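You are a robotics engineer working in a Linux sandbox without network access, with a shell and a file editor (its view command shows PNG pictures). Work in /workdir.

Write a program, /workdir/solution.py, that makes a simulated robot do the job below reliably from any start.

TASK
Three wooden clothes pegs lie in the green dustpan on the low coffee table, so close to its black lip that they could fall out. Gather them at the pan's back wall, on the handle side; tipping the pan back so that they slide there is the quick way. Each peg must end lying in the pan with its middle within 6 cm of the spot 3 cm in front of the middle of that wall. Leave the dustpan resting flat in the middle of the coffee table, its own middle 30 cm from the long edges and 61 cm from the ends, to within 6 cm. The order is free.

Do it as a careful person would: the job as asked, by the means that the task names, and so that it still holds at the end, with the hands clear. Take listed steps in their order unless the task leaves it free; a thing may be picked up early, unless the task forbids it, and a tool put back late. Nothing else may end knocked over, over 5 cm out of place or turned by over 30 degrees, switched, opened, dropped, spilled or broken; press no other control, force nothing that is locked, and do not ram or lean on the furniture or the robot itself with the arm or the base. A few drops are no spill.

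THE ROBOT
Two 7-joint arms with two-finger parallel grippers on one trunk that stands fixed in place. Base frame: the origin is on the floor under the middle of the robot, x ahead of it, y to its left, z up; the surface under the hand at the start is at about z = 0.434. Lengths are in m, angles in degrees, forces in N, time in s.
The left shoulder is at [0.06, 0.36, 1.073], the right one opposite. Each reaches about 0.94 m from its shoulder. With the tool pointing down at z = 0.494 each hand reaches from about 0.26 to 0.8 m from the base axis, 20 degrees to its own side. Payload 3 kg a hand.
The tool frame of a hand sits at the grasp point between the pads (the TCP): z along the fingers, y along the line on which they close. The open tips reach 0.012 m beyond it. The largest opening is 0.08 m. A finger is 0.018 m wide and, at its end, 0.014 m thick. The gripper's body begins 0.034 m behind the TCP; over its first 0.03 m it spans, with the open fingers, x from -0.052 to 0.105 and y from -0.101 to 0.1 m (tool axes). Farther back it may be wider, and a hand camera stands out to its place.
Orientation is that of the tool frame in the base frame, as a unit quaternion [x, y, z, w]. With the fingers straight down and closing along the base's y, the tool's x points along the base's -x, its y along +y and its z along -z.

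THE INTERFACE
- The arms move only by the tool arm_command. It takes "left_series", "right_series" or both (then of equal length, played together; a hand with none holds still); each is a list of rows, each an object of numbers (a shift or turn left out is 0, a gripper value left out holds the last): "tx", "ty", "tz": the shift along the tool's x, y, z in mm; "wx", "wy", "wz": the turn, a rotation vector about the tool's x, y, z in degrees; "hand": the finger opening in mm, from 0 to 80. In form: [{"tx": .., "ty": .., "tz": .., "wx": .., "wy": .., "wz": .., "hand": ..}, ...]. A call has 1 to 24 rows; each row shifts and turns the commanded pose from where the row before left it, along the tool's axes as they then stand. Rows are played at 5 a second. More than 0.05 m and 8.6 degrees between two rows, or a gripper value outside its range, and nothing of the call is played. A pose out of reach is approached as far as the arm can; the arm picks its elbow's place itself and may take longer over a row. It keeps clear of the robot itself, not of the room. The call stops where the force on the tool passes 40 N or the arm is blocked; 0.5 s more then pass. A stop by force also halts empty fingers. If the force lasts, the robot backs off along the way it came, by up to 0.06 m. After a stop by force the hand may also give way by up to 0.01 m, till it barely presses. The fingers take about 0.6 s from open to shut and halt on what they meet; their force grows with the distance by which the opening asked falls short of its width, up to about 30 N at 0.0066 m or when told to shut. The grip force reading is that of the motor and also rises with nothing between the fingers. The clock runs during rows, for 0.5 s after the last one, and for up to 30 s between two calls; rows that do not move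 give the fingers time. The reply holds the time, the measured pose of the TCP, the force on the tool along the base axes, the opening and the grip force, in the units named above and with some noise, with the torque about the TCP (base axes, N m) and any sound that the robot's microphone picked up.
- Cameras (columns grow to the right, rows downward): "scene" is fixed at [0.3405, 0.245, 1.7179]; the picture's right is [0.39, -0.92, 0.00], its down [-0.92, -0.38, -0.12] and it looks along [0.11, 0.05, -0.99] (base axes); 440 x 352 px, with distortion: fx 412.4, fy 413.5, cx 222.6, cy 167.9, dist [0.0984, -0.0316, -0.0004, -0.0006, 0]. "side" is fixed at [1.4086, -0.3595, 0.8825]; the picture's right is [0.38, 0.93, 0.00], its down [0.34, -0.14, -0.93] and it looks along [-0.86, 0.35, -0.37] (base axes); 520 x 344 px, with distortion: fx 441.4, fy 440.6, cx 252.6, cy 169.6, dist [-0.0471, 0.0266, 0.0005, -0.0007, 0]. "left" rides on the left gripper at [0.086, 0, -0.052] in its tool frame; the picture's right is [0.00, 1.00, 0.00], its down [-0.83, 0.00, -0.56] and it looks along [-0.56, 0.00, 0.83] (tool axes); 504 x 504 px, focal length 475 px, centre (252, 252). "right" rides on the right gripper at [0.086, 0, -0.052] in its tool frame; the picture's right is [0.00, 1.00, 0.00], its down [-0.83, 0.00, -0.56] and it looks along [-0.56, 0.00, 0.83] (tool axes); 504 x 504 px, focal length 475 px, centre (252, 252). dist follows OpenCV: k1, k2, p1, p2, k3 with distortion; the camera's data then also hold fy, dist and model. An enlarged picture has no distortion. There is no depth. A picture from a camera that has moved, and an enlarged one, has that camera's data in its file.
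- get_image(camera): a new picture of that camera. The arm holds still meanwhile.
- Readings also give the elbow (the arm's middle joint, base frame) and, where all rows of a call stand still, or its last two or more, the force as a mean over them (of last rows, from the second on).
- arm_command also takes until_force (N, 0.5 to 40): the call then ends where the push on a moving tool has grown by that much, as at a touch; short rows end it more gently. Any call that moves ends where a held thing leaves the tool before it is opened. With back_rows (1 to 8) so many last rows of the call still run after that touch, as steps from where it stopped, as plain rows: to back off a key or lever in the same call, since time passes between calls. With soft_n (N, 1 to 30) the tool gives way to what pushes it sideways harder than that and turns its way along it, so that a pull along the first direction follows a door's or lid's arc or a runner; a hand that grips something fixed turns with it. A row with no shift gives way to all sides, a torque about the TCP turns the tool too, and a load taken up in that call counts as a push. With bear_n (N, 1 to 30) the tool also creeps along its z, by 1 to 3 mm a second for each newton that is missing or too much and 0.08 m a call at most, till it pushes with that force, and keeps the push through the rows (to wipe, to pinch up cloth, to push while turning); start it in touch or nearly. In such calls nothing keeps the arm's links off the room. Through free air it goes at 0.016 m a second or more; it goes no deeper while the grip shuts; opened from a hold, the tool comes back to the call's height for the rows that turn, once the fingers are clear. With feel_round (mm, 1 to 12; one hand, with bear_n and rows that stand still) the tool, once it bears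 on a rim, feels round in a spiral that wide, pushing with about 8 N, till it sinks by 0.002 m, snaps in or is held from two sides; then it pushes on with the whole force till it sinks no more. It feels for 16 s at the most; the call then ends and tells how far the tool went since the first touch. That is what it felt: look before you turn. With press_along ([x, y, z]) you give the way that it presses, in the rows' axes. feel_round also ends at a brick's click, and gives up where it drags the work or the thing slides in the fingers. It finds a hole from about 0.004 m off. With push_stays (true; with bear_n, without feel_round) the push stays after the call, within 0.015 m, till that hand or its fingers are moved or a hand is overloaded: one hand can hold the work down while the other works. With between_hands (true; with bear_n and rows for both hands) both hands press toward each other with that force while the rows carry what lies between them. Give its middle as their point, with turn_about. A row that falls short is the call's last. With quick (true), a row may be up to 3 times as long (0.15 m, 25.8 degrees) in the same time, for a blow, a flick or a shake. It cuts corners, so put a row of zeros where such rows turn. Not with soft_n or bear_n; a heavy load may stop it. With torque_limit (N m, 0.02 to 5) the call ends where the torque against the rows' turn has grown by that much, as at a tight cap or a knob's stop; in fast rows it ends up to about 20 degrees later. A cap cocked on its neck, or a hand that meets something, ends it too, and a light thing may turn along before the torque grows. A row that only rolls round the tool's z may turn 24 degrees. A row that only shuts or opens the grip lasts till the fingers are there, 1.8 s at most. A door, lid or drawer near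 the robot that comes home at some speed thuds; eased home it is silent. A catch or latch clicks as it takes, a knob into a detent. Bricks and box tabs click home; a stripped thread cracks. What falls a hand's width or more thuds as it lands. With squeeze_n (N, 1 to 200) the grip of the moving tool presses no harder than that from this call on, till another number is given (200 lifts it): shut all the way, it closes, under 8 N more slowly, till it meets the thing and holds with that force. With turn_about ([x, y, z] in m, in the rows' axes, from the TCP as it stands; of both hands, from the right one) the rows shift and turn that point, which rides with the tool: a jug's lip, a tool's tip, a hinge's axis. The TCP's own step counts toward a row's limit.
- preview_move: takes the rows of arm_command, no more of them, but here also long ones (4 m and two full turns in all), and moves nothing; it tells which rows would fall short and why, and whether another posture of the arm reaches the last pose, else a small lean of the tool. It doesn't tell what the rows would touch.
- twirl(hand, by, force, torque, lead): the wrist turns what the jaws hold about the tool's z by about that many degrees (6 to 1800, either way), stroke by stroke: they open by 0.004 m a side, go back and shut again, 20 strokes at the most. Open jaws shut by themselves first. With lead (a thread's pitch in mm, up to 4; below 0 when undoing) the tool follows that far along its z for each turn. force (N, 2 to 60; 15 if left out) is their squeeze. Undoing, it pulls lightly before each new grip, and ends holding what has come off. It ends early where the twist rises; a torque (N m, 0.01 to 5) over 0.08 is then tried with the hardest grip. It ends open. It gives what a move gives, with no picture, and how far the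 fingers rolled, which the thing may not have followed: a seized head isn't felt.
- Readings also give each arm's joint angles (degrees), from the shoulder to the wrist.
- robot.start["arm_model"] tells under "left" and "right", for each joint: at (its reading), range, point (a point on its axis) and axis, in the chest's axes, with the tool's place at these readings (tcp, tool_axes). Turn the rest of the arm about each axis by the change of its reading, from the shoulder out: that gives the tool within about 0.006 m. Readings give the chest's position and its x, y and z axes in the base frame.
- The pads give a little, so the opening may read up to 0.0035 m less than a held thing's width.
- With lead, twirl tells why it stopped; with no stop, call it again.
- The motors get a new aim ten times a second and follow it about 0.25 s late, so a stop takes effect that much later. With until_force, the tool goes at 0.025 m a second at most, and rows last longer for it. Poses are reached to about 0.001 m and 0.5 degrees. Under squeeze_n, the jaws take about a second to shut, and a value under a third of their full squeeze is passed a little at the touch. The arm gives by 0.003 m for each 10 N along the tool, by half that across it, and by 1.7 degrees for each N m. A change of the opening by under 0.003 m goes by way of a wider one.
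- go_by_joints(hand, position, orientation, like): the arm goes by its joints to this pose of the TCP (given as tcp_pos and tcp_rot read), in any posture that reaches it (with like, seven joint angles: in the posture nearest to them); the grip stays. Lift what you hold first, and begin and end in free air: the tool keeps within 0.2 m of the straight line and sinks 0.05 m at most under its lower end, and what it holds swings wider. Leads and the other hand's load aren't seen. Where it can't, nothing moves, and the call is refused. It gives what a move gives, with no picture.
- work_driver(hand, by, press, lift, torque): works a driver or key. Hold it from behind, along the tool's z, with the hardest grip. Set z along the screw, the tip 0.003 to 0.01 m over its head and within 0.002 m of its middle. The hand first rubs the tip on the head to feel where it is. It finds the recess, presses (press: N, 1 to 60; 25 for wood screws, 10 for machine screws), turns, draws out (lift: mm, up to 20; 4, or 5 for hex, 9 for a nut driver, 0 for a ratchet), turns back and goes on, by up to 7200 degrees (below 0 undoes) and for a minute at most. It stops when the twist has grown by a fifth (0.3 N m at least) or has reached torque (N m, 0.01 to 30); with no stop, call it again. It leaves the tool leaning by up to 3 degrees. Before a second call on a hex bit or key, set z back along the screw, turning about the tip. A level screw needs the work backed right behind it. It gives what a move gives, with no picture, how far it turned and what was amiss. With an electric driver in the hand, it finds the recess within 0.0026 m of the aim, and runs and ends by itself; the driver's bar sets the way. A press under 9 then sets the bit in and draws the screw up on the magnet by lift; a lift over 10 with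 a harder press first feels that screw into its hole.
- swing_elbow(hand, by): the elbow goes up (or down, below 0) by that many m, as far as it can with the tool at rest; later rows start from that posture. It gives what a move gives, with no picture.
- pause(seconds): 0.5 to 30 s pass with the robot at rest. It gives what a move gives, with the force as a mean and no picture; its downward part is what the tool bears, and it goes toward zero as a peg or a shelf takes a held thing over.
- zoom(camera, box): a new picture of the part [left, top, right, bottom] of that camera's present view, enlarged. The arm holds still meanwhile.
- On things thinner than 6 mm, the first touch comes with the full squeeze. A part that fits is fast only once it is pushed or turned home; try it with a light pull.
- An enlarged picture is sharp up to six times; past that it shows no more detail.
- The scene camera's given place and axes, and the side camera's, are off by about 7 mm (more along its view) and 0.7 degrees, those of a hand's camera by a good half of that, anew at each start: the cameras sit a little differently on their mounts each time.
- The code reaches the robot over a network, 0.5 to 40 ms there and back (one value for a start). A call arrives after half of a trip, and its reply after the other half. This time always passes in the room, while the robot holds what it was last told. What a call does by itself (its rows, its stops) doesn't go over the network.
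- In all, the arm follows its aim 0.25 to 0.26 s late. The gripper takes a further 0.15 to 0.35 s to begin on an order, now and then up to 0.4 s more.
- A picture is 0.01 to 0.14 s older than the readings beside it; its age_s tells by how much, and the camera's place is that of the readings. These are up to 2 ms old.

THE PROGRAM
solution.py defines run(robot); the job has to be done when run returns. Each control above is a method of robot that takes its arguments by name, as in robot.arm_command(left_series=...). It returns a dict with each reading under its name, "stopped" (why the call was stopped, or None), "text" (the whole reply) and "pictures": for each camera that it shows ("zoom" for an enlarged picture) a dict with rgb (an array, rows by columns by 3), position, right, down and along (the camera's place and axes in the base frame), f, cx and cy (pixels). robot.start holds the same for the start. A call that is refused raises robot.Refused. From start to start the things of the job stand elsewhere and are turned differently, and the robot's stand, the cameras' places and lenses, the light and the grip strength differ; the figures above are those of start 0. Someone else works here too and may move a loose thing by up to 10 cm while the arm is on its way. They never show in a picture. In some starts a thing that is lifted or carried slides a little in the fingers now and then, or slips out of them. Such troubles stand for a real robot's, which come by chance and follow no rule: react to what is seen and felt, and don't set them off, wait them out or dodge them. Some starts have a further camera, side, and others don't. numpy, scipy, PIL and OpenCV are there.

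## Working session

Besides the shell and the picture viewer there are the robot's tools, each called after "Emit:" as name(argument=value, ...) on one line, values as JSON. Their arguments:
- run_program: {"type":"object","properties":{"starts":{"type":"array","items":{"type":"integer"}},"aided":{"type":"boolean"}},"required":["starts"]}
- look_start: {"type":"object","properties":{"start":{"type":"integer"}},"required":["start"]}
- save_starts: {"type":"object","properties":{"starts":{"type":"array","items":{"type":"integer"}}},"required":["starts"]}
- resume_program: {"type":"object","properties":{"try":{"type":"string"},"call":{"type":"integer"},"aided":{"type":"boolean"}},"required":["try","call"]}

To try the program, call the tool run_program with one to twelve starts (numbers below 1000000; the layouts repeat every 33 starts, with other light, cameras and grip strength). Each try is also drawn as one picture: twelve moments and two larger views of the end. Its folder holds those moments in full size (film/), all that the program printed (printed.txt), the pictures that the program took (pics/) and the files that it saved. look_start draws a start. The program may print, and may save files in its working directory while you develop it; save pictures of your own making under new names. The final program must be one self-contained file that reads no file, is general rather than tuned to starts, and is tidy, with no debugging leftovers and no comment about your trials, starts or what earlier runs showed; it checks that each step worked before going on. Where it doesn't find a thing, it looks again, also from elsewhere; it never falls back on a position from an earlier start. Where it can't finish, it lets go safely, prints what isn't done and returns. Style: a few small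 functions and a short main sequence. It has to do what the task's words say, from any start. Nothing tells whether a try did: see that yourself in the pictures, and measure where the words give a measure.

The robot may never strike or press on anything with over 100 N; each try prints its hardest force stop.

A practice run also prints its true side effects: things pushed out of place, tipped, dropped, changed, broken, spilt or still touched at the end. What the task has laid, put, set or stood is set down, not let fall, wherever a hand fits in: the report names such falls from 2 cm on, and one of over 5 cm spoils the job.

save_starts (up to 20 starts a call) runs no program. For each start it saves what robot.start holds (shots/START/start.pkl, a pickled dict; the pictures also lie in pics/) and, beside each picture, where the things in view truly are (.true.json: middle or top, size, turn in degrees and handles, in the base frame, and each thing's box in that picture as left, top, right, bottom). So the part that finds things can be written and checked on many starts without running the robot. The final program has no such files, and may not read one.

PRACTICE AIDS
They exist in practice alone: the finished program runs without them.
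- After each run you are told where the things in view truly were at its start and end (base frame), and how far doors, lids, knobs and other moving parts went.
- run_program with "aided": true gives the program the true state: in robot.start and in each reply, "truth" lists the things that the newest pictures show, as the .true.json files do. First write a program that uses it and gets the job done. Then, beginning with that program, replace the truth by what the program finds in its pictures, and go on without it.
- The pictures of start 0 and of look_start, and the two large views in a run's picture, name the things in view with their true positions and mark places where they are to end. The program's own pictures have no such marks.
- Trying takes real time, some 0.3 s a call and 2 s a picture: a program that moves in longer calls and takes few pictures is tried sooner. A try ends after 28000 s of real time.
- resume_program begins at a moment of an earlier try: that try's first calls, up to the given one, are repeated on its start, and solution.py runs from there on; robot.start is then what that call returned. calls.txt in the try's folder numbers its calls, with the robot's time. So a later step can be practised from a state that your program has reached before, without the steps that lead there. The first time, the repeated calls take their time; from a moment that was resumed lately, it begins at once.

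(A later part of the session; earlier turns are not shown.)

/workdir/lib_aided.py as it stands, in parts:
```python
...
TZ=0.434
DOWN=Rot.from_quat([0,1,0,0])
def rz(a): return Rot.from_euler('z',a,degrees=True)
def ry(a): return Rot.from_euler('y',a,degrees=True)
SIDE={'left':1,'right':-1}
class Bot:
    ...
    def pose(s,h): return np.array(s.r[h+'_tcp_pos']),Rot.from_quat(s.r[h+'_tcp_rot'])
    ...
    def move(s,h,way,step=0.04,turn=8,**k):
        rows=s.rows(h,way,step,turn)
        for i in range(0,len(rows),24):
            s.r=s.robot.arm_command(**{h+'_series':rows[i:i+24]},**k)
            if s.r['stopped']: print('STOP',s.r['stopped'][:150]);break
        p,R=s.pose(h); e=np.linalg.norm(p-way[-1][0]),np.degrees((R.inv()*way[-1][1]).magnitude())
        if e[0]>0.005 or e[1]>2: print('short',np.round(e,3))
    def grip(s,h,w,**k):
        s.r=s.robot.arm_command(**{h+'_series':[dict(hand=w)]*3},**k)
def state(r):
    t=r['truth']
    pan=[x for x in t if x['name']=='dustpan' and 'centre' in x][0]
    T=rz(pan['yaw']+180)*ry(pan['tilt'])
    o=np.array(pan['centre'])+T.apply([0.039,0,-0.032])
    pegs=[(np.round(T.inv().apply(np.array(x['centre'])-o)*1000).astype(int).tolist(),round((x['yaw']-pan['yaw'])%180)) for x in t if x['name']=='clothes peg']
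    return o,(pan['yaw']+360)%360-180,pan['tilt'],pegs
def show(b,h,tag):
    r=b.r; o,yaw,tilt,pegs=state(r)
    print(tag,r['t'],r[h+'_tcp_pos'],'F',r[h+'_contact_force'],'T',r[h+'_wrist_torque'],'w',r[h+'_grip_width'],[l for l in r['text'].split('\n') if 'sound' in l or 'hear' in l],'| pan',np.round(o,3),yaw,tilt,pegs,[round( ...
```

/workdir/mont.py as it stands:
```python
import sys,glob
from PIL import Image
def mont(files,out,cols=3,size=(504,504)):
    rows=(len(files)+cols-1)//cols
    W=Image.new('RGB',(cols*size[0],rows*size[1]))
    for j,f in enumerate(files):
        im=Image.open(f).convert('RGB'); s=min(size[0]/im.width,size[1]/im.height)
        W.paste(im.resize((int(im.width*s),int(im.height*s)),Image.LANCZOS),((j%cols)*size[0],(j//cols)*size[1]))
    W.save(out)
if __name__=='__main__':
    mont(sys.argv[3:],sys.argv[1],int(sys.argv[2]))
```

Emit:
run_program(starts=[4], aided=true)

```text
start 4: the program ran to its end; ended at 190 s after 119 calls; force stops 2, the hardest at 40 N; side effects: none; picture: runs/006_start4/film.png
truly, at the start (base frame, m): clothes peg middle [0.446, -0.152, 0.443], turned 88.0 degrees; dustpan top [0.5, -0.102, 0.439], turned -180.0 degrees; clothes peg middle [0.433, -0.093, 0.443], turned 90.0 degrees; clothes peg middle [0.446, -0.052, 0.443], turned 92.0 degrees; dustpan middle [0.538, -0.102, 0.466], turned -180.0 degrees; coffee table top [0.448, 0.191, 0.434], turned 87.0 degrees
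truly, at the end (base frame, m): clothes peg middle [0.44, -0.149, 0.443], turned 88.0 degrees; dustpan top [0.493, -0.099, 0.439], turned -180.0 degrees; clothes peg middle [0.427, -0.091, 0.443], turned 88.0 degrees; dustpan middle [0.53, -0.099, 0.466], turned -180.0 degrees; coffee table top [0.448, 0.191, 0.434], turned 87.0 degrees
0], 89), ([-127, 50, 10], 92)] [110.5, 112.4, 109.1]
--- lean 0 [0.016, 0, 0.028]
   force 22.1 0.0221 [-0.1, 0.0, -0.6] [-0.001 -0.001  0.   ]
pause 85.1 [0.5974, -0.1004, 0.4715] F [-0.2, -0.4, -2.6] T [0.02, -0.26, -0.03] w 0.0221 [] | pan [ 0.58  -0.1    0.443] 0.0 1 [([-129, -50, 9], 88), ([-142, 7, 10], 89), ([-127, 49, 9], 92)] [110.9, 112.2, 108.7]
--- lean 0 [0.03, 0, 0.028]
   force 22.2 0.022 [0.2, -0.5, -0.3] [0. 0. 0.]
pause 99.1 [0.6084, -0.0995, 0.4709] F [-0.4, -0.5, -0.5] T [0.16, 0.14, 0.05] w 0.022 [] | pan [ 0.577 -0.1    0.438] 0.0 2 [([-128, -49, 4], 88), ([-140, 9, 3], 89), ([-125, 50, 4], 92)] [109.6, 110.4, 107.4]
--- lean -15 [0.022, 0, 0.036]
   force 21.5 0.0217 [-0.3, -0.7, 0.7] [0. 0. 0.]
pause 113.7 [0.6016, -0.1002, 0.4788] F [0.4, -0.1, -1.0] T [-0.14, 0.01, 0.0] w 0.0217 [] | pan [ 0.578 -0.1    0.439] 0.0 2 [([-128, -50, 3], 88), ([-140, 8, 2], 89), ([-125, 50, 3], 92)] [110.0, 110.3, 107.4]
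--- lean -25 [0.028, 0, 0.036]
   force 22.3 0.0219 [0.3, -2.1, 1.1] [ 0.001 -0.001  0.   ]
pause 128.0 [0.6045, -0.0991, 0.4789] F [-0.9, -0.1, -1.8] T [-0.14, 0.05, -0.08] w 0.0219 [] | pan [ 0.577 -0.099  0.439] 0.0 2 [([-127, -50, 3], 88), ([-140, 7, 2], 89), ([-125, 49, 3], 91)] [109.1, 110.2, 106.9]
--- lean 15 [0.02, 0, 0.036]
   force 22.1 0.022 [-0.8, 0.0, 0.7] [ 0.    -0.001  0.   ]
pause 143.3 [0.5986, -0.1004, 0.4791] F [-0.4, 1.1, -3.6] T [-0.01, -0.26, -0.02] w 0.022 [] | pan [ 0.575 -0.1    0.445] 0.0 3 [([-130, -50, 9], 87), ([-142, 8, 10], 88), ([-127, 49, 9], 91)] [111.8, 112.3, 108.7]
--- lean 30 [0.02, 0, 0.04]
short [0.029 0.263]
   force 22.2 0.0217 [0.0, -0.1, 0.1] [0. 0. 0.]
short [0.017 7.875]
pause 155.6 [0.6062, -0.1015, 0.4987] F [0.3, 0.6, 0.0] T [0.01, -0.02, -0.05] w 0.0217 [] | pan [ 0.572 -0.101  0.434] 0.0 0 [([-130, -48, 9], 87), ([-142, 9, 9], 88), ([-127, 50, 9], 90)] [110.9, 112.4, 109.1]
short [0.023 0.61 ]
short [0.014 0.503]
--- lean 0 [0.06, 0, 0.049]
   force 21.6 0.0222 [-0.6, 0.4, 0.4] [0. 0. 0.]
pause 171.6 [0.6376, -0.099, 0.4869] F [0.4, 0.5, -1.2] T [-0.04, -0.02, 0.01] w 0.022 [] | pan [ 0.577 -0.1    0.435] 0.0 1 [([-128, -49, 6], 88), ([-141, 8, 6], 89), ([-126, 50, 6], 91)] [109.6, 111.3, 108.2]
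--- lean 0 [0.028, 0, 0.051]
   force 21.4 0.0218 [-0.6, 0.4, -0.6] [0. 0. 0.]
pause 185.8 [0.6066, -0.0985, 0.4933] F [1.1, 0.2, -1.9] T [-0.15, 0.02, -0.06] w 0.0218 [] | pan [ 0.577 -0.099  0.439] 0.0 2 [([-128, -49, 3], 88), ([-140, 8, 2], 88), ([-125, 50, 3], 91)] [109.6, 110.3, 107.4]
```

```bash
cd /workdir; d=$(ls -d runs/*|tail -1); cut -c1-135 $d/printed.txt; python3 mont.py pics/m.png 4 $(ls $d/pics/*.png | grep -v /000_ | head -8)
```

```text
--- lean -15 [0.028, 0, 0.044]
   force 21.3 0.022 [0.7, -0.7, 0.2] [0. 0. 0.]
pause 14.8 [0.6118, -0.1, 0.4872] F [-1.0, -0.1, -2.3] T [-0.18, 0.1, -0.1] w 0.0222 [] | pan [ 0.583 -0.1    0.439] 0.0 2 [([-129, -51
--- lean 0 [0.028, 0, 0.045]
   force 21.8 0.0219 [-1.1, 0.7, 0.1] [0. 0. 0.]
pause 29.3 [0.6108, -0.1032, 0.4875] F [-0.2, -0.1, -0.9] T [0.2, 0.03, -0.08] w 0.0218 [] | pan [ 0.582 -0.103  0.438] 0.0 2 [([-130, 
--- lean -6 [0.028, 0, 0.045]
   force 22.1 0.0222 [-0.3, -0.4, -0.3] [ 0.    -0.001  0.   ]
pause 43.3 [0.6106, -0.1026, 0.4865] F [-0.1, -0.1, -2.4] T [-0.11, -0.15, 0.03] w 0.0222 [] | pan [ 0.581 -0.103  0.438] 0.0 2 [([-129
--- lean 0 [0.016, 0, 0.044]
STOP stopped in row 5 (right hand): the force on the tool passed its limit at 40 N (the readings are from after the stop); the commande
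short [0.016 0.229]
   force 22.1 0.0217 [0.5, -0.2, 0.9] [ 0.    -0.001  0.   ]
short [0.005 0.319]
pause 57.4 [0.599, -0.1014, 0.4927] F [-0.2, -0.9, 10.8] T [-0.29, -0.04, -0.1] w 0.0217 [] | pan [ 0.577 -0.101  0.434] 0.0 7 [([-132,
STOP stopped in row 4 (right hand): the force on the tool passed its limit at 40 N (the readings are from after the stop); the commande
short [0.015 1.749]
--- lean 0 [0.016, 0, 0.036]
   force 22.6 0.0223 [-0.3, -0.2, -1.5] [ 0.    -0.001  0.   ]
pause 71.2 [0.5989, -0.0997, 0.4797] F [0.1, 1.1, -2.9] T [-0.02, -0.25, 0.0] w 0.0223 [] | pan [ 0.582 -0.1    0.444] 0.0 0 [([-129, -
--- lean 0 [0.016, 0, 0.028]
   force 22.1 0.0221 [-0.1, 0.0, -0.6] [-0.001 -0.001  0.   ]
pause 85.1 [0.5974, -0.1004, 0.4715] F [-0.2, -0.4, -2.6] T [0.02, -0.26, -0.03] w 0.0221 [] | pan [ 0.58  -0.1    0.443] 0.0 1 [([-129
--- lean 0 [0.03, 0, 0.028]
   force 22.2 0.022 [0.2, -0.5, -0.3] [0. 0. 0.]
pause 99.1 [0.6084, -0.0995, 0.4709] F [-0.4, -0.5, -0.5] T [0.16, 0.14, 0.05] w 0.022 [] | pan [ 0.577 -0.1    0.438] 0.0 2 [([-128, -
--- lean -15 [0.022, 0, 0.036]
   force 21.5 0.0217 [-0.3, -0.7, 0.7] [0. 0. 0.]
pause 113.7 [0.6016, -0.1002, 0.4788] F [0.4, -0.1, -1.0] T [-0.14, 0.01, 0.0] w 0.0217 [] | pan [ 0.578 -0.1    0.439] 0.0 2 [([-128, 
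--- lean -25 [0.028, 0, 0.036]
   force 22.3 0.0219 [0.3, -2.1, 1.1] [ 0.001 -0.001  0.   ]
pause 128.0 [0.6045, -0.0991, 0.4789] F [-0.9, -0.1, -1.8] T [-0.14, 0.05, -0.08] w 0.0219 [] | pan [ 0.577 -0.099  0.439] 0.0 2 [([-12
--- lean 15 [0.02, 0, 0.036]
   force 22.1 0.022 [-0.8, 0.0, 0.7] [ 0.    -0.001  0.   ]
pause 143.3 [0.5986, -0.1004, 0.4791] F [-0.4, 1.1, -3.6] T [-0.01, -0.26, -0.02] w 0.022 [] | pan [ 0.575 -0.1    0.445] 0.0 3 [([-130
--- lean 30 [0.02, 0, 0.04]
short [0.029 0.263]
   force 22.2 0.0217 [0.0, -0.1, 0.1] [0. 0. 0.]
short [0.017 7.875]
pause 155.6 [0.6062, -0.1015, 0.4987] F [0.3, 0.6, 0.0] T [0.01, -0.02, -0.05] w 0.0217 [] | pan [ 0.572 -0.101  0.434] 0.0 0 [([-130, 
short [0.023 0.61 ]
short [0.014 0.503]
--- lean 0 [0.06, 0, 0.049]
   force 21.6 0.0222 [-0.6, 0.4, 0.4] [0. 0. 0.]
pause 171.6 [0.6376, -0.099, 0.4869] F [0.4, 0.5, -1.2] T [-0.04, -0.02, 0.01] w 0.022 [] | pan [ 0.577 -0.1    0.435] 0.0 1 [([-128, -
--- lean 0 [0.028, 0, 0.051]
   force 21.4 0.0218 [-0.6, 0.4, -0.6] [0. 0. 0.]
pause 185.8 [0.6066, -0.0985, 0.4933] F [1.1, 0.2, -1.9] T [-0.15, 0.02, -0.06] w 0.0218 [] | pan [ 0.577 -0.099  0.439] 0.0 2 [([-128,
```

```bash
cd /workdir; cat > body_aided.py <<'E'
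import json
LOOK=DOWN*ry(34)
LOG=[]
def snap(b,cam,tag):
    r=b.robot.get_image(camera=cam)
    LOG.append(dict(tag=tag,cam=cam,truth=r['truth'],pic={k:v for k,v in r['pictures'][cam].items()},tcp=b.pose(cam) if cam in SIDE else None))
def held(o,yaw,tilt,clear,GR,G):
    T=rz(yaw)*ry(tilt)
    low=min(T.apply(q)[2] for q in [(0.003,0,0),(0.133,0,0.045)])
    return np.array([o[0],o[1],TZ])+T.apply(G)+[0,0,clear-low],T*GR
def home(h): return (np.array([0.5,0.36*SIDE[h],1.1]),LOOK)
def facing(yaw):
    return rz((yaw+90)%180-90)*DOWN
def look(b,h,tag,turn=0):
    o,yaw,_,_=state(b.r)
    cam=o+rz(yaw).apply([-0.08,0,0.42]); R=rz(turn)*LOOK
    b.move(h,[(cam-R.apply([0.086,0,-0.052]),R)]); snap(b,h,tag); show(b,h,tag)
    return state(b.r)
def pull(b,h,goal):
    o,yaw,_,_=look(b,h,'look')
    for k in range(3):
        P=rz(yaw); s=min((1,-1),key=lambda s:np.linalg.norm(o+P.apply([-0.06,0.121*s,0])-[0.06,0.36*SIDE[h],0]))
        G=P.apply([-0.06,0.121*s,0.032]); R=facing(yaw)
        b.move(h,[(o+G+[0,0,0.08],R)]); snap(b,h,'near_wall')
        o2,yaw,_,_=state(b.r)
        if np.linalg.norm(o2-o)<0.005: break
        print('MOVED',o2-o); o=o2
    b.grip(h,50)
    b.move(h,[(o+G,R)],0.005,until_force=5); show(b,h,'atwall')
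    b.grip(h,0); show(b,h,'pinch')
    b.move(h,[(o+G+[0,0,0.003],R),(goal+G+[0,0,0.003],R)],0.015); show(b,h,'pulled')
    b.move(h,[(goal+G,R)]); b.grip(h,50)
    b.move(h,[(goal+G+[0,0,0.12],R)]); b.grip(h,80); b.move(h,[home(h)])
def tidy(b,h,s,du,v):
    o,yaw,_,pegs=state(b.r); P=rz(yaw)
    q=max(pegs,key=lambda p:p[0][1]*s); q=np.array(q[0])/1000
    G=np.array([q[0],q[1]+0.022*s,0.0185]); R=rz(yaw+90*s)*DOWN
    b.move(h,[(o+P.apply(G)+[0,0,0.08],R)]); snap(b,h,'near_peg')
    b.grip(h,36)
    b.move(h,[(o+P.apply(G)+[0,0,0.02],R)]);b.move(h,[(o+P.apply(G),R)],0.003,until_force=5); show(b,h,'atpeg')
    b.grip(h,0); show(b,h,'pinchpeg')
    G1=G+[du,0,0.001]; G2=G1+[0,v*s-q[1],0]
    b.move(h,[(o+P.apply(G1),R),(o+P.apply(G2),R)],0.006)
    b.grip(h,20); b.move(h,[(o+P.apply(G2)+[0,0,0.08],R)]); show(b,h,'tidied'); b.grip(h,80)
def tip(b,h,goal):
    o,yaw,_,_=state(b.r)
    GR=ry(6)*(DOWN if abs(yaw)<100 else rz(180)*DOWN)
    p,R=held(o,yaw,0,0,GR,[0.032,0,0.034]); G=[0.016,0,0.034]
    b.move(h,[(p+[0,0,0.08],R)]); snap(b,h,'near_handle'); b.grip(h,50)
    b.move(h,[(p,R)],0.005,until_force=5)
    b.move(h,[held(o,yaw,0,0,GR,[0.010,0,0.034])],0.004); show(b,h,'braced')
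    b.grip(h,0); show(b,h,'grip'); print('   force',b.r[h+'_gripper_force'])
    p,R=b.pose(h); o=p-rz(yaw).apply(G)
    b.move(h,[held(o,yaw,8,0.01,GR,G)],0.005,2); show(b,h,'lift')
    b.move(h,[held(goal,yaw,8,0.01,GR,G)],0.015); show(b,h,'carry')
    b.move(h,[held(goal,yaw,a,0.008,GR,G) for a in (19,32)],0.01,4); show(b,h,'tilt')
    b.r=b.robot.pause(seconds=1); show(b,h,'held'); snap(b,h,'tilted')
    b.move(h,[held(goal,yaw,a,0.008,GR,G) for a in (19,0)],0.01,4); show(b,h,'level')
    b.move(h,[held(goal,yaw,0,-0.004,GR,G)],0.002,until_force=6); show(b,h,'down')
    b.grip(h,50); show(b,h,'open')
    p,R=b.pose(h); q=p+rz(yaw).apply([0.012,0,0])
    b.move(h,[(q,R),(q+[0,0,0.1],R)]); b.grip(h,80)
def run(robot):
    import pickle
    b=Bot(robot); t=b.r['truth']
    tab=np.array([x for x in t if x['name']=='coffee table'][0]['top'])
    for h in SIDE: b.move(h,[home(h)])
    for c in ('scene','left','right'): snap(b,c,'survey')
    o,yaw,_,_=state(b.r)
    goal=tab+rz(yaw).apply([0.05,0,0])
    h='left' if goal[1]>0 else 'right'; other='left' if h=='right' else 'right'
    try:
        pull(b,other,goal)
        look(b,h,'look'); look(b,h,'look90',90)
        tidy(b,h,1,0.02,0.02); tidy(b,h,-1,0.005,0.025)
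        look(b,h,'look')
        tip(b,h,goal)
        look(b,h,'look')
    finally:
        pickle.dump(LOG,open('log.pkl','wb'))
E
cat lib_aided.py body_aided.py > solution.py
```

```text
(no output)
```

Emit:
run_program(starts=[4], aided=true)

```text
start 4: the program ran to its end; ended at 99 s after 62 calls; force stops 0; side effects: none; picture: runs/007_start4/film.png
truly, at the start (base frame, m): clothes peg middle [0.446, -0.152, 0.443], turned 88.0 degrees; dustpan top [0.5, -0.102, 0.439], turned -180.0 degrees; clothes peg middle [0.433, -0.093, 0.443], turned 90.0 degrees; clothes peg middle [0.446, -0.052, 0.443], turned 92.0 degrees; dustpan middle [0.538, -0.102, 0.466], turned -180.0 degrees; coffee table top [0.448, 0.191, 0.434], turned 87.0 degrees
truly, at the end (base frame, m): clothes peg middle [0.481, 0.168, 0.442], turned 89.0 degrees; dustpan top [0.42, 0.191, 0.439], turned 180.0 degrees; clothes peg middle [0.47, 0.203, 0.442], turned 78.0 degrees; clothes peg middle [0.494, 0.213, 0.442], turned 90.0 degrees; dustpan middle [0.458, 0.191, 0.466], turned 180.0 degrees; coffee table top [0.448, 0.191, 0.434], turned 87.0 degrees
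0.192 0.434] 0.0 0 [([-125, -24, 9], 90), ([-145, 9, 9], 90), ([-110, 20, 9], 90)] [98.0, 115.4, 82.5]
look 71.9 [0.4596, 0.1934, 0.7622] F [0.7, -0.2, -0.7] T [0.01, -0.02, -0.01] w 0.0802 [] | pan [0.497 0.192 0.434] 0.0 0 [([-125, -24, 9], 90), ([-145, 9, 9], 90), ([-110, 20, 9], 90)] [98.0, 115.4, 82.5]
braced 80.8 [0.5067, 0.1912, 0.4681] F [0.2, 0.7, -0.4] T [0.03, -0.04, -0.01] w 0.0501 [] | pan [0.49  0.192 0.434] 0.0 0 [([-124, -24, 9], 90), ([-144, 9, 9], 90), ([-109, 20, 9], 90)] [97.0, 114.4, 81.5]
grip 82.5 [0.5059, 0.1916, 0.468] F [0.3, -0.2, 0.5] T [0.14, 0.15, 0.09] w 0.022 [] | pan [0.49  0.191 0.434] 0.0 0 [([-125, -24, 9], 90), ([-144, 9, 9], 90), ([-109, 21, 9], 90)] [98.0, 114.4, 81.7]
   force 22.4
lift 84.0 [0.5107, 0.192, 0.4758] F [-0.2, 0.7, -1.9] T [-0.02, -0.26, 0.01] w 0.022 [] | pan [0.491 0.192 0.443] 0.0 7 [([-125, -24, 9], 90), ([-144, 9, 10], 90), ([-110, 20, 9], 90)] [98.0, 114.4, 82.5]
carry 84.7 [0.5194, 0.1909, 0.4756] F [-0.4, -0.2, -3.2] T [-0.03, -0.29, 0.02] w 0.022 [] | pan [0.499 0.191 0.443] 0.0 7 [([-125, -24, 10], 90), ([-144, 9, 10], 90), ([-109, 20, 9], 90)] [98.0, 114.4, 81.5]
tilt 86.6 [0.529, 0.1908, 0.4944] F [-0.3, 0.2, -3.3] T [0.0, -0.22, 0.01] w 0.022 [] | pan [0.497 0.191 0.473] 0.0 31 [([-16, -23, 9], 90), ([-27, 11, 9], 79), ([-3, 21, 8], 90)] [26.9, 11.4, 34.2]
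held 88.1 [0.5291, 0.1906, 0.4944] F [0.4, -0.2, -2.2] T [0.02, -0.23, -0.04] w 0.022 [] | pan [0.498 0.191 0.473] 0.0 31 [([-16, -23, 9], 90), ([-28, 11, 8], 79), ([-3, 21, 8], 90)] [26.9, 11.2, 34.2]
level 90.6 [0.5154, 0.1907, 0.4778] F [-1.2, 0.2, -2.5] T [-0.01, -0.28, -0.01] w 0.022 [] | pan [0.498 0.191 0.442] 0.0 1 [([-15, -23, 9], 89), ([-27, 11, 8], 77), ([-3, 21, 9], 90)] [27.5, 11.4, 34.2]
STOP stopped in row 7 (left hand): the force on the tool changed by as much as was asked; the commanded pose now lies on the row's line, as far along as th
down 92.5 [0.514, 0.1919, 0.4685] F [-0.1, -0.5, -1.0] T [0.06, 0.17, 0.09] w 0.022 [] | pan [0.497 0.192 0.434] 0.0 0 [([-15, -23, 9], 90), ([-27, 11, 9], 78), ([-3, 21, 8], 90)] [27.5, 11.4, 34.2]
open 94.0 [0.5132, 0.192, 0.4684] F [1.2, -0.2, 0.0] T [0.03, 0.0, 0.0] w 0.0501 [] | pan [0.497 0.191 0.434] 0.0 0 [([-16, -23, 8], 89), ([-27, 12, 8], 78), ([-3, 22, 8], 90)] [26.9, 12.4, 34.8]
look 98.5 [0.461, 0.1906, 0.7615] F [0.0, -0.4, 0.0] T [0.03, -0.05, -0.01] w 0.0799 [] | pan [0.497 0.191 0.434] 0.0 0 [([-16, -23, 8], 89), ([-27, 12, 8], 78), ([-3, 22, 8], 90)] [26.9, 12.4, 34.8]
```

```bash
cd /workdir; d=$(ls -d runs/*|tail -1); ls $d; cut -c1-235 $d/printed.txt; python3 mont.py pics/m.png 4 $(ls $d/pics/*.png | grep -v /000_ )
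```

```text
calls.txt
film
film.png
log.pkl
pics
printed.txt
solution.py
look 8.0 [0.5363, -0.1031, 0.7632] F [-0.2, -0.4, -0.9] T [0.03, -0.01, 0.02] w 0.0799 [] | pan [ 0.577 -0.102  0.434] 0.0 0 [([-131, -50, 9], 88), ([-144, 9, 9], 90), ([-131, 50, 9], 92)] [112.7, 114.4, 112.7]
atwall 15.6 [0.5188, -0.2235, 0.4659] F [-0.4, 0.6, 0.0] T [-0.01, 0.01, 0.0] w 0.0499 [] | pan [ 0.577 -0.102  0.434] 0.0 0 [([-131, -50, 9], 88), ([-144, 9, 9], 90), ([-131, 50, 9], 92)] [112.7, 114.4, 112.7]
pinch 17.4 [0.5185, -0.2234, 0.4658] F [-1.3, -0.8, -0.1] T [0.02, -0.22, -0.03] w 0.0031 [] | pan [ 0.577 -0.102  0.434] 0.0 0 [([-131, -50, 9], 88), ([-144, 9, 9], 90), ([-131, 50, 9], 92)] [112.7, 114.4, 112.7]
pulled 22.4 [0.4371, 0.07, 0.4679] F [0.2, 0.0, -2.3] T [-0.25, -0.07, 0.01] w 0.0031 [] | pan [0.495 0.191 0.435] 0.0 1 [([-131, -50, 7], 88), ([-144, 9, 6], 90), ([-130, 50, 6], 92)] [112.7, 114.4, 111.8]
look 34.0 [0.4604, 0.1932, 0.7589] F [0.0, -1.1, 0.9] T [-0.01, 0.03, 0.03] w 0.0799 [] | pan [0.497 0.192 0.434] 0.0 0 [([-131, -50, 9], 88), ([-145, 9, 9], 90), ([-131, 50, 9], 92)] [112.7, 115.4, 112.7]
look90 37.0 [0.4173, 0.2336, 0.7651] F [0.0, -0.3, 0.0] T [0.01, 0.04, -0.02] w 0.0799 [] | pan [0.497 0.192 0.434] 0.0 0 [([-131, -50, 9], 88), ([-145, 9, 9], 90), ([-131, 50, 9], 92)] [112.7, 115.4, 112.7]
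atpeg 43.4 [0.3658, 0.2638, 0.4535] F [-0.5, -0.2, -0.6] T [-0.01, -0.01, -0.02] w 0.0355 [] | pan [0.497 0.192 0.434] 0.0 0 [([-131, -50, 9], 88), ([-145, 9, 9], 90), ([-131, 50, 9], 92)] [112.7, 115.4, 112.7]
pinchpeg 45.1 [0.3658, 0.2639, 0.4535] F [0.6, -0.1, 0.1] T [-0.01, -0.03, -0.01] w 0.0114 [] | pan [0.497 0.192 0.434] 0.0 0 [([-131, -50, 9], 88), ([-145, 9, 9], 90), ([-131, 50, 9], 91)] [112.7, 115.4, 112.7]
tidied 50.2 [0.3859, 0.2329, 0.5328] F [-0.2, -0.5, -0.4] T [0.01, 0.01, 0.01] w 0.0202 [] | pan [0.497 0.192 0.434] 0.0 0 [([-131, -50, 9], 88), ([-145, 9, 9], 90), ([-110, 20, 9], 90)] [112.7, 115.4, 82.5]
atpeg 61.5 [0.3657, 0.1199, 0.452] F [0.8, 0.5, -0.2] T [-0.05, 0.0, -0.03] w 0.036 [] | pan [0.497 0.192 0.434] 0.0 0 [([-131, -50, 9], 88), ([-145, 9, 9], 90), ([-110, 20, 9], 90)] [112.7, 115.4, 82.5]
pinchpeg 63.0 [0.3658, 0.1199, 0.4521] F [-0.8, 0.2, 0.9] T [0.02, 0.01, 0.05] w 0.0116 [] | pan [0.497 0.192 0.434] 0.0 0 [([-131, -50, 9], 90), ([-145, 9, 9], 90), ([-110, 20, 9], 90)] [112.7, 115.4, 82.5]
tidied 67.1 [0.3709, 0.145, 0.5338] F [0.6, 0.7, -0.3] T [0.02, 0.01, -0.01] w 0.0198 [] | pan [0.497 0.192 0.434] 0.0 0 [([-125, -24, 9], 90), ([-145, 9, 9], 90), ([-110, 20, 9], 90)] [98.0, 115.4, 82.5]
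look 71.9 [0.4596, 0.1934, 0.7622] F [0.7, -0.2, -0.7] T [0.01, -0.02, -0.01] w 0.0802 [] | pan [0.497 0.192 0.434] 0.0 0 [([-125, -24, 9], 90), ([-145, 9, 9], 90), ([-110, 20, 9], 90)] [98.0, 115.4, 82.5]
braced 80.8 [0.5067, 0.1912, 0.4681] F [0.2, 0.7, -0.4] T [0.03, -0.04, -0.01] w 0.0501 [] | pan [0.49  0.192 0.434] 0.0 0 [([-124, -24, 9], 90), ([-144, 9, 9], 90), ([-109, 20, 9], 90)] [97.0, 114.4, 81.5]
grip 82.5 [0.5059, 0.1916, 0.468] F [0.3, -0.2, 0.5] T [0.14, 0.15, 0.09] w 0.022 [] | pan [0.49  0.191 0.434] 0.0 0 [([-125, -24, 9], 90), ([-144, 9, 9], 90), ([-109, 21, 9], 90)] [98.0, 114.4, 81.7]
   force 22.4
lift 84.0 [0.5107, 0.192, 0.4758] F [-0.2, 0.7, -1.9] T [-0.02, -0.26, 0.01] w 0.022 [] | pan [0.491 0.192 0.443] 0.0 7 [([-125, -24, 9], 90), ([-144, 9, 10], 90), ([-110, 20, 9], 90)] [98.0, 114.4, 82.5]
carry 84.7 [0.5194, 0.1909, 0.4756] F [-0.4, -0.2, -3.2] T [-0.03, -0.29, 0.02] w 0.022 [] | pan [0.499 0.191 0.443] 0.0 7 [([-125, -24, 10], 90), ([-144, 9, 10], 90), ([-109, 20, 9], 90)] [98.0, 114.4, 81.5]
tilt 86.6 [0.529, 0.1908, 0.4944] F [-0.3, 0.2, -3.3] T [0.0, -0.22, 0.01] w 0.022 [] | pan [0.497 0.191 0.473] 0.0 31 [([-16, -23, 9], 90), ([-27, 11, 9], 79), ([-3, 21, 8], 90)] [26.9, 11.4, 34.2]
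held 88.1 [0.5291, 0.1906, 0.4944] F [0.4, -0.2, -2.2] T [0.02, -0.23, -0.04] w 0.022 [] | pan [0.498 0.191 0.473] 0.0 31 [([-16, -23, 9], 90), ([-28, 11, 8], 79), ([-3, 21, 8], 90)] [26.9, 11.2, 34.2]
level 90.6 [0.5154, 0.1907, 0.4778] F [-1.2, 0.2, -2.5] T [-0.01, -0.28, -0.01] w 0.022 [] | pan [0.498 0.191 0.442] 0.0 1 [([-15, -23, 9], 89), ([-27, 11, 8], 77), ([-3, 21, 9], 90)] [27.5, 11.4, 34.2]
STOP stopped in row 7 (left hand): the force on the tool changed by as much as was asked; the commanded pose now lies on the row's line, as far along as th
down 92.5 [0.514, 0.1919, 0.4685] F [-0.1, -0.5, -1.0] T [0.06, 0.17, 0.09] w 0.022 [] | pan [0.497 0.192 0.434] 0.0 0 [([-15, -23, 9], 90), ([-27, 11, 9], 78), ([-3, 21, 8], 90)] [27.5, 11.4, 34.2]
open 94.0 [0.5132, 0.192, 0.4684] F [1.2, -0.2, 0.0] T [0.03, 0.0, 0.0] w 0.0501 [] | pan [0.497 0.191 0.434] 0.0 0 [([-16, -23, 8], 89), ([-27, 12, 8], 78), ([-3, 22, 8], 90)] [26.9, 12.4, 34.8]
look 98.5 [0.461, 0.1906, 0.7615] F [0.0, -0.4, 0.0] T [0.03, -0.05, -0.01] w 0.0799 [] | pan [0.497 0.191 0.434] 0.0 0 [([-16, -23, 8], 89), ([-27, 12, 8], 78), ([-3, 22, 8], 90)] [26.9, 12.4, 34.8]
```

View /workdir/pics/m.png

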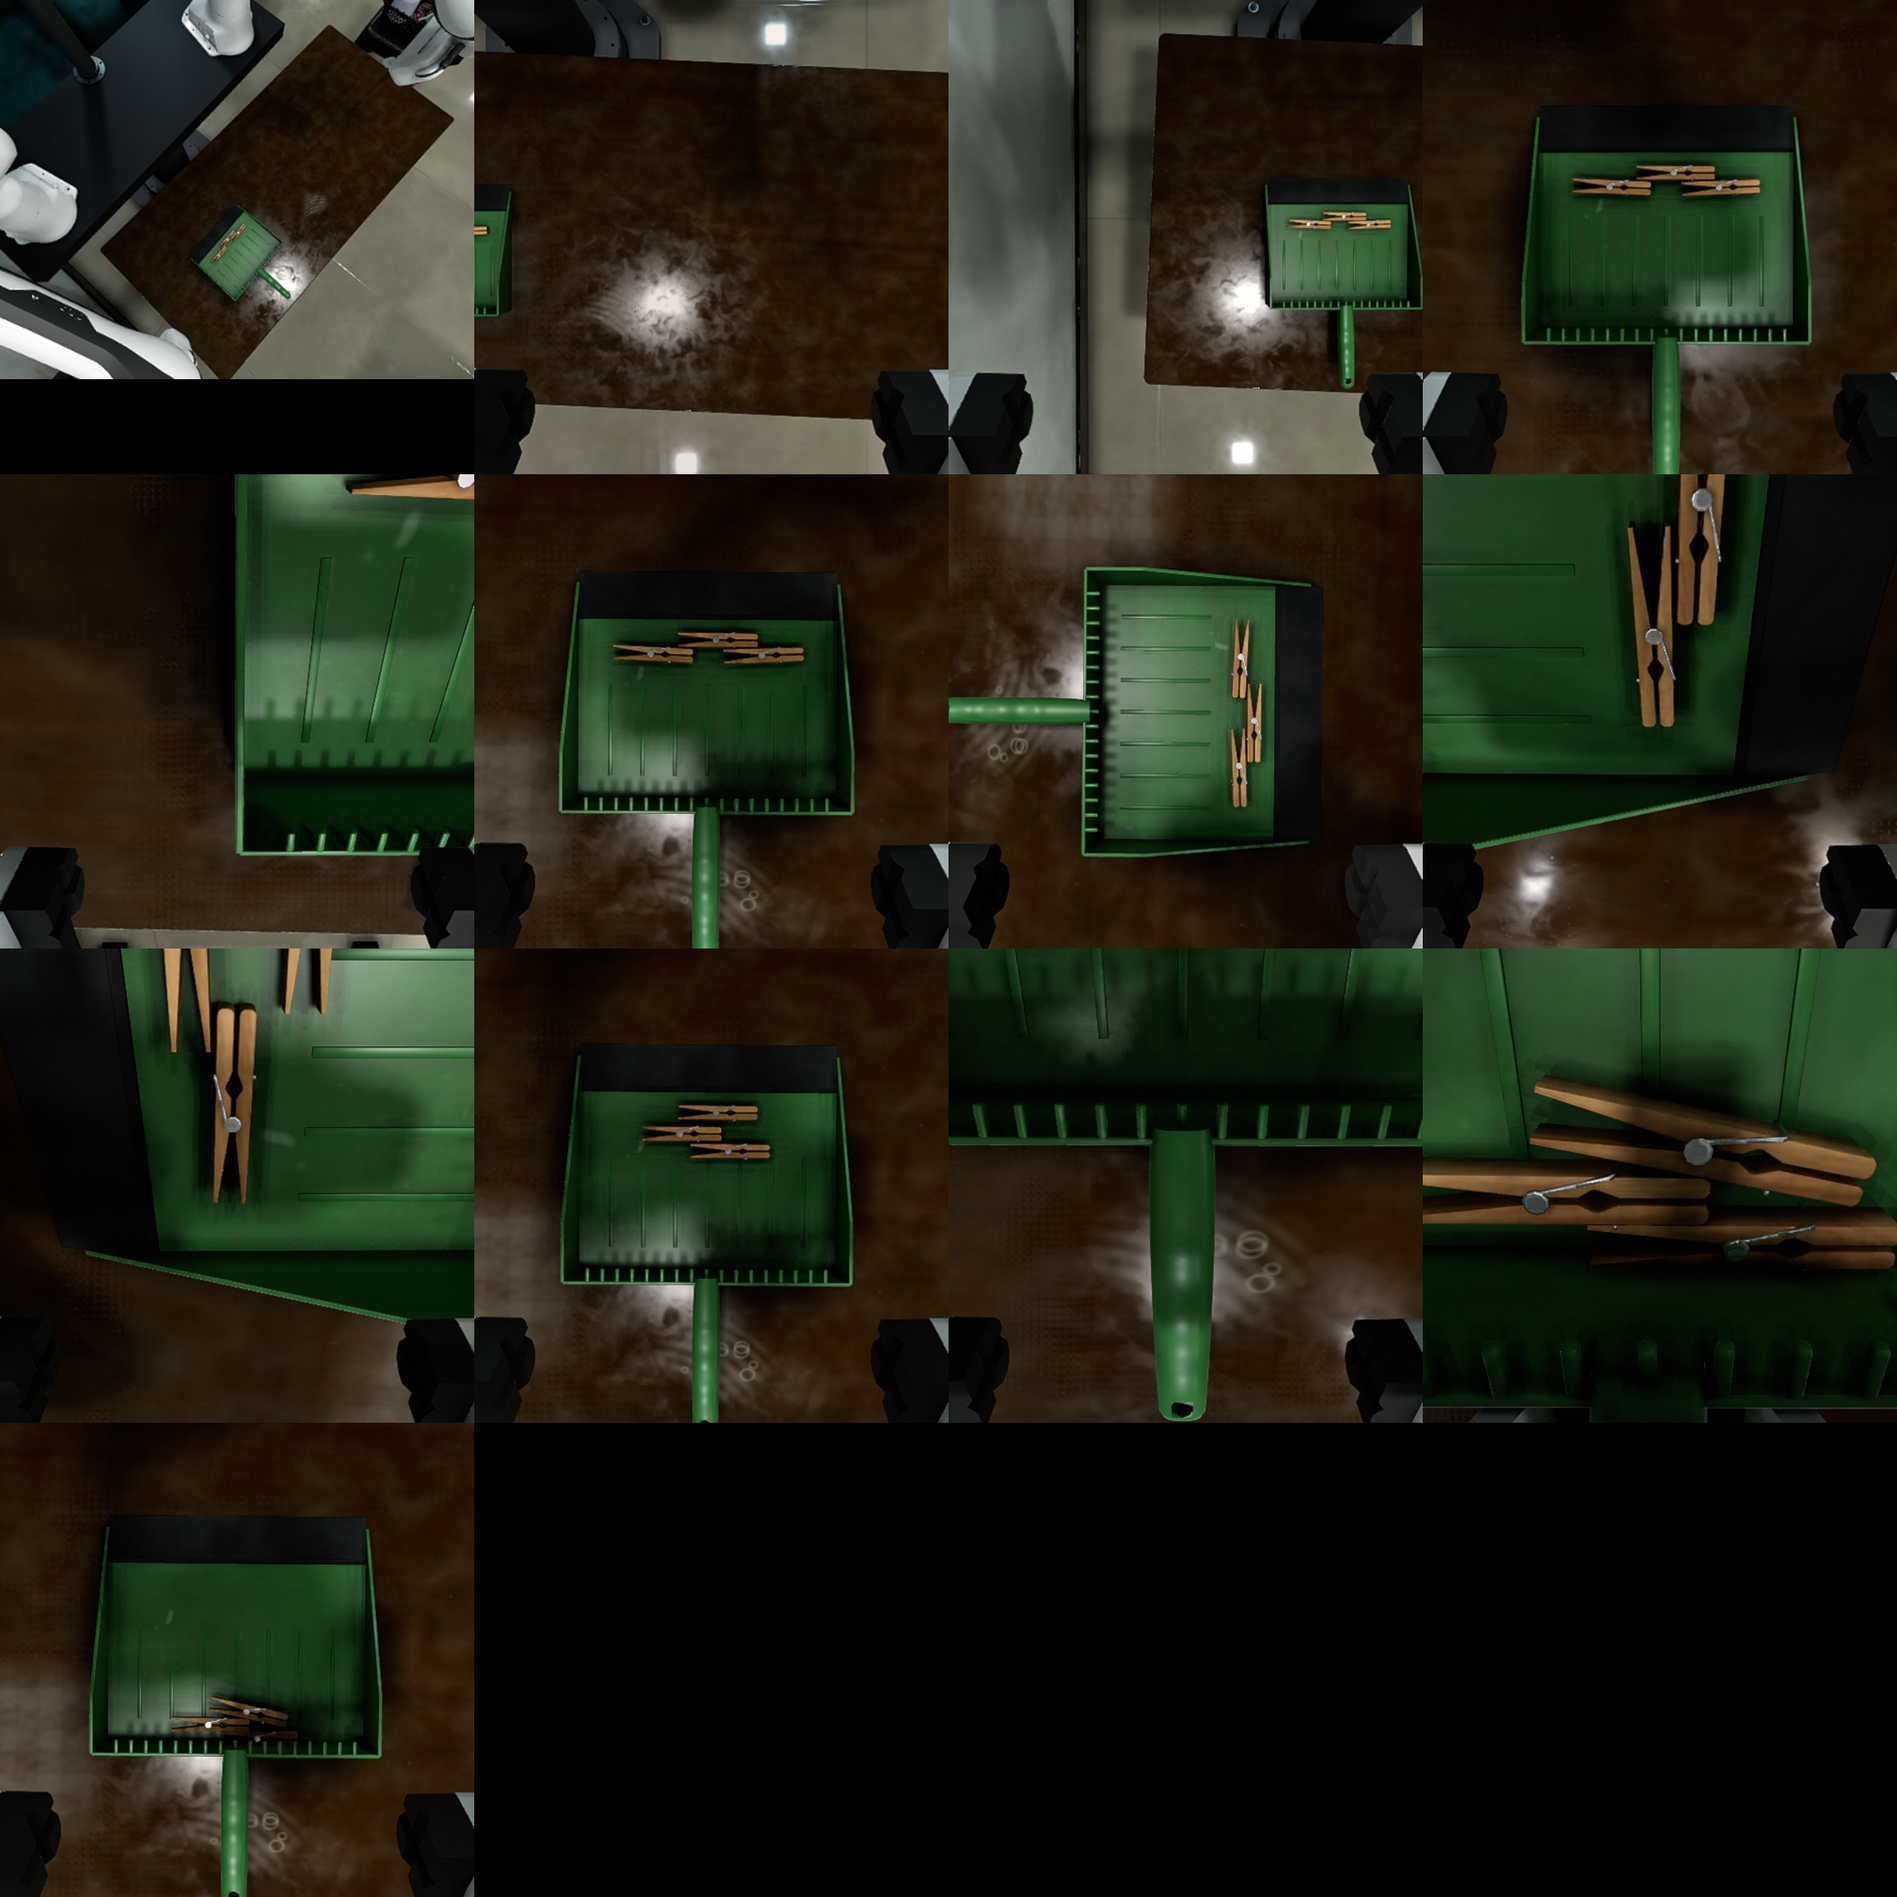

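```bash
cd /workdir; python3 - <<'E'
s=open('body_aided.py').read()
s=s.replace("pickle.dump(LOG,open('log.pkl','wb'))","pickle.dump(LOG,open('log.pkl','wb')); print('.'*2500)")
open('body_aided.py','w').write(s)
s=open('lib_aided.py').read()
s=s.replace("def show(b,h,tag):","import sys\nOUT=open('trace.txt','w')\ndef print(*a):\n    OUT.write(' '.join(str(x) for x in a)+'\\n'); OUT.flush()\ndef show(b,h,tag):")
open('lib_aided.py','w').write(s)
s=open('body_aided.py').read().replace("; print('.'*2500)","")
open('body_aided.py','w').write(s)
E
cat lib_aided.py body_aided.py > solution.py
```

```text
(no output)
```

Emit:
run_program(starts=[0,2,3,5,7,9,13,24,23,31], aided=true)

```text
start 0: the program ran to its end; ended at 106 s after 66 calls; force stops 0; side effects: dustpan is still touched; picture: runs/008_start0/film.png
truly, at the start (base frame, m): clothes peg middle [0.496, -0.052, 0.443], turned 88.0 degrees; dustpan top [0.55, -0.002, 0.439], turned 180.0 degrees; clothes peg middle [0.483, 0.007, 0.443], turned 90.0 degrees; clothes peg middle [0.496, 0.048, 0.443], turned 92.0 degrees; dustpan middle [0.588, -0.002, 0.466], turned 180.0 degrees; coffee table top [0.498, 0.191, 0.434], turned 87.0 degrees
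truly, at the end (base frame, m): clothes peg middle [0.423, 0.143, 0.443], turned 87.0 degrees; dustpan top [0.479, 0.193, 0.439], turned 180.0 degrees; clothes peg middle [0.41, 0.202, 0.443], turned 89.0 degrees; clothes peg middle [0.444, 0.213, 0.443], turned 90.0 degrees; dustpan middle [0.517, 0.193, 0.466], turned 180.0 degrees; coffee table top [0.498, 0.191, 0.434], turned 87.0 degrees

start 2: the program ran to its end; ended at 93 s after 62 calls; force stops 0; side effects: none; picture: runs/008_start2/film.png
truly, at the start (base frame, m): clothes peg middle [0.51, -0.198, 0.443], turned 133.0 degrees; dustpan top [0.513, -0.124, 0.439], turned -135.0 degrees; clothes peg middle [0.459, -0.165, 0.443], turned 135.0 degrees; clothes peg middle [0.439, -0.126, 0.443], turned 137.0 degrees; dustpan middle [0.539, -0.097, 0.466], turned -135.0 degrees; coffee table top [0.429, 0.134, 0.434], turned 132.0 degrees
truly, at the end (base frame, m): clothes peg middle [0.407, 0.041, 0.443], turned 132.0 degrees; dustpan top [0.409, 0.114, 0.439], turned -135.0 degrees; clothes peg middle [0.356, 0.074, 0.443], turned 135.0 degrees; clothes peg middle [0.372, 0.107, 0.443], turned 135.0 degrees; dustpan middle [0.436, 0.141, 0.466], turned -135.0 degrees; coffee table top [0.429, 0.134, 0.434], turned 132.0 degrees

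start 3: the program ran to its end; ended at 98 s after 62 calls; force stops 0; side effects: none; picture: runs/008_start3/film.png
truly, at the start (base frame, m): clothes peg middle [0.407, -0.2, 0.443], turned 88.0 degrees; dustpan top [0.461, -0.15, 0.439], turned -180.0 degrees; clothes peg middle [0.394, -0.141, 0.443], turned 90.0 degrees; clothes peg middle [0.407, -0.1, 0.443], turned 92.0 degrees; dustpan middle [0.499, -0.15, 0.466], turned -180.0 degrees; coffee table top [0.448, 0.091, 0.434], turned 87.0 degrees
truly, at the end (base frame, m): clothes peg middle [0.483, 0.059, 0.442], turned 94.0 degrees; dustpan top [0.421, 0.09, 0.439], turned 180.0 degrees; clothes peg middle [0.47, 0.098, 0.442], turned 68.0 degrees; clothes peg middle [0.494, 0.108, 0.442], turned 90.0 degrees; dustpan middle [0.458, 0.09, 0.466], turned 180.0 degrees; coffee table top [0.448, 0.091, 0.434], turned 87.0 degrees

start 5: the program ran to its end; ended at 99 s after 62 calls; force stops 0; side effects: none; picture: runs/008_start5/film.png
truly, at the start (base frame, m): clothes peg middle [0.446, -0.051, 0.443], turned 88.0 degrees; dustpan top [0.5, -0.001, 0.439], turned -180.0 degrees; clothes peg middle [0.433, 0.008, 0.443], turned 90.0 degrees; clothes peg middle [0.446, 0.049, 0.443], turned 92.0 degrees; dustpan middle [0.538, -0.001, 0.466], turned -180.0 degrees; coffee table top [0.448, 0.191, 0.434], turned 87.0 degrees
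truly, at the end (base frame, m): clothes peg middle [0.485, 0.158, 0.442], turned 103.0 degrees; dustpan top [0.42, 0.191, 0.439], turned -180.0 degrees; clothes peg middle [0.47, 0.201, 0.442], turned 68.0 degrees; clothes peg middle [0.494, 0.211, 0.442], turned 90.0 degrees; dustpan middle [0.458, 0.191, 0.466], turned -180.0 degrees; coffee table top [0.448, 0.191, 0.434], turned 87.0 degrees

start 7: the program ran to its end; ended at 119 s after 71 calls; force stops 0; side effects: dustpan is still touched; picture: runs/008_start7/film.png
truly, at the start (base frame, m): clothes peg middle [0.498, -0.139, 0.443], turned 133.0 degrees; dustpan top [0.501, -0.065, 0.439], turned -135.0 degrees; clothes peg middle [0.447, -0.106, 0.443], turned 135.0 degrees; clothes peg middle [0.427, -0.067, 0.443], turned 137.0 degrees; dustpan middle [0.527, -0.038, 0.466], turned -135.0 degrees; coffee table top [0.429, 0.204, 0.434], turned 132.0 degrees
truly, at the end (base frame, m): clothes peg middle [0.433, 0.089, 0.443], turned 134.0 degrees; dustpan top [0.437, 0.163, 0.439], turned -134.0 degrees; clothes peg middle [0.383, 0.12, 0.443], turned 135.0 degrees; clothes peg middle [0.399, 0.152, 0.443], turned 136.0 degrees; dustpan middle [0.464, 0.19, 0.466], turned -134.0 degrees; coffee table top [0.429, 0.204, 0.434], turned 132.0 degrees

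start 9: the program ran to its end; ended at 101 s after 63 calls; force stops 0; side effects: none; picture: runs/008_start9/film.png
truly, at the start (base frame, m): clothes peg middle [0.496, -0.321, 0.443], turned 88.0 degrees; dustpan top [0.55, -0.271, 0.439], turned 180.0 degrees; clothes peg middle [0.483, -0.262, 0.443], turned 90.0 degrees; clothes peg middle [0.496, -0.221, 0.443], turned 92.0 degrees; dustpan middle [0.588, -0.271, 0.466], turned 180.0 degrees; coffee table top [0.498, 0.091, 0.434], turned 87.0 degrees
truly, at the end (base frame, m): clothes peg middle [0.534, 0.062, 0.442], turned 95.0 degrees; dustpan top [0.471, 0.092, 0.439], turned 180.0 degrees; clothes peg middle [0.52, 0.1, 0.442], turned 67.0 degrees; clothes peg middle [0.545, 0.112, 0.442], turned 90.0 degrees; dustpan middle [0.509, 0.091, 0.466], turned 180.0 degrees; coffee table top [0.498, 0.091, 0.434], turned 87.0 degrees

start 13: the program ran to its end; ended at 99 s after 62 calls; force stops 0; side effects: none; picture: runs/008_start13/film.png
truly, at the start (base frame, m): clothes peg middle [0.615, 0.15, 0.443], turned -92.0 degrees; dustpan top [0.561, 0.1, 0.439], turned 0.0 degrees; clothes peg middle [0.628, 0.091, 0.443], turned -90.0 degrees; clothes peg middle [0.615, 0.05, 0.443], turned -88.0 degrees; dustpan middle [0.523, 0.1, 0.466], turned 0.0 degrees; coffee table top [0.452, -0.141, 0.434], turned -93.0 degrees
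truly, at the end (base frame, m): clothes peg middle [0.528, -0.121, 0.443], turned -91.0 degrees; dustpan top [0.481, -0.142, 0.439], turned -1.0 degrees; clothes peg middle [0.547, -0.151, 0.443], turned -90.0 degrees; clothes peg middle [0.514, -0.162, 0.443], turned -91.0 degrees; dustpan middle [0.443, -0.142, 0.466], turned -1.0 degrees; coffee table top [0.452, -0.141, 0.434], turned -93.0 degrees

start 24: the program ran to its end; ended at 97 s after 68 calls; force stops 0; side effects: none; picture: runs/008_start24/film.png
truly, at the start (base frame, m): clothes peg middle [0.446, -0.35, 0.443], turned 88.0 degrees; dustpan top [0.5, -0.3, 0.439], turned 180.0 degrees; clothes peg middle [0.433, -0.291, 0.443], turned 90.0 degrees; clothes peg middle [0.446, -0.25, 0.443], turned 92.0 degrees; dustpan middle [0.538, -0.3, 0.466], turned 180.0 degrees; coffee table top [0.448, 0.091, 0.434], turned 87.0 degrees
truly, at the end (base frame, m): clothes peg middle [0.373, 0.066, 0.443], turned 90.0 degrees; dustpan top [0.421, 0.091, 0.439], turned -180.0 degrees; clothes peg middle [0.353, 0.098, 0.443], turned 92.0 degrees; clothes peg middle [0.386, 0.11, 0.443], turned 90.0 degrees; dustpan middle [0.459, 0.091, 0.466], turned -180.0 degrees; coffee table top [0.448, 0.091, 0.434], turned 87.0 degrees

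start 23: the program ran to its end; ended at 98 s after 67 calls; force stops 0; side effects: none; picture: runs/008_start23/film.png
truly, at the start (base frame, m): clothes peg middle [0.587, 0.15, 0.443], turned -92.0 degrees; dustpan top [0.533, 0.1, 0.439], turned 0.0 degrees; clothes peg middle [0.6, 0.091, 0.443], turned -90.0 degrees; clothes peg middle [0.587, 0.05, 0.443], turned -88.0 degrees; dustpan middle [0.495, 0.1, 0.466], turned 0.0 degrees; coffee table top [0.452, -0.141, 0.434], turned -93.0 degrees
truly, at the end (base frame, m): clothes peg middle [0.385, -0.092, 0.442], turned -64.0 degrees; dustpan top [0.443, -0.141, 0.439], turned 0.0 degrees; clothes peg middle [0.427, -0.15, 0.443], turned -74.0 degrees; clothes peg middle [0.379, -0.169, 0.442], turned -75.0 degrees; dustpan middle [0.405, -0.141, 0.466], turned 0.0 degrees; coffee table top [0.452, -0.141, 0.434], turned -93.0 degrees

start 31: the program ran to its end; ended at 98 s after 62 calls; force stops 0; side effects: none; picture: runs/008_start31/film.png
truly, at the start (base frame, m): clothes peg middle [0.5, -0.1, 0.443], turned 88.0 degrees; dustpan top [0.554, -0.05, 0.439], turned 180.0 degrees; clothes peg middle [0.487, -0.041, 0.443], turned 90.0 degrees; clothes peg middle [0.5, 0.0, 0.443], turned 92.0 degrees; dustpan middle [0.592, -0.05, 0.466], turned 180.0 degrees; coffee table top [0.448, 0.191, 0.434], turned 87.0 degrees
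truly, at the end (base frame, m): clothes peg middle [0.488, 0.148, 0.442], turned 102.0 degrees; dustpan top [0.421, 0.189, 0.439], turned -180.0 degrees; clothes peg middle [0.473, 0.195, 0.442], turned 73.0 degrees; clothes peg middle [0.495, 0.21, 0.442], turned 90.0 degrees; dustpan middle [0.459, 0.189, 0.466], turned -180.0 degrees; coffee table top [0.448, 0.191, 0.434], turned 87.0 degrees
```

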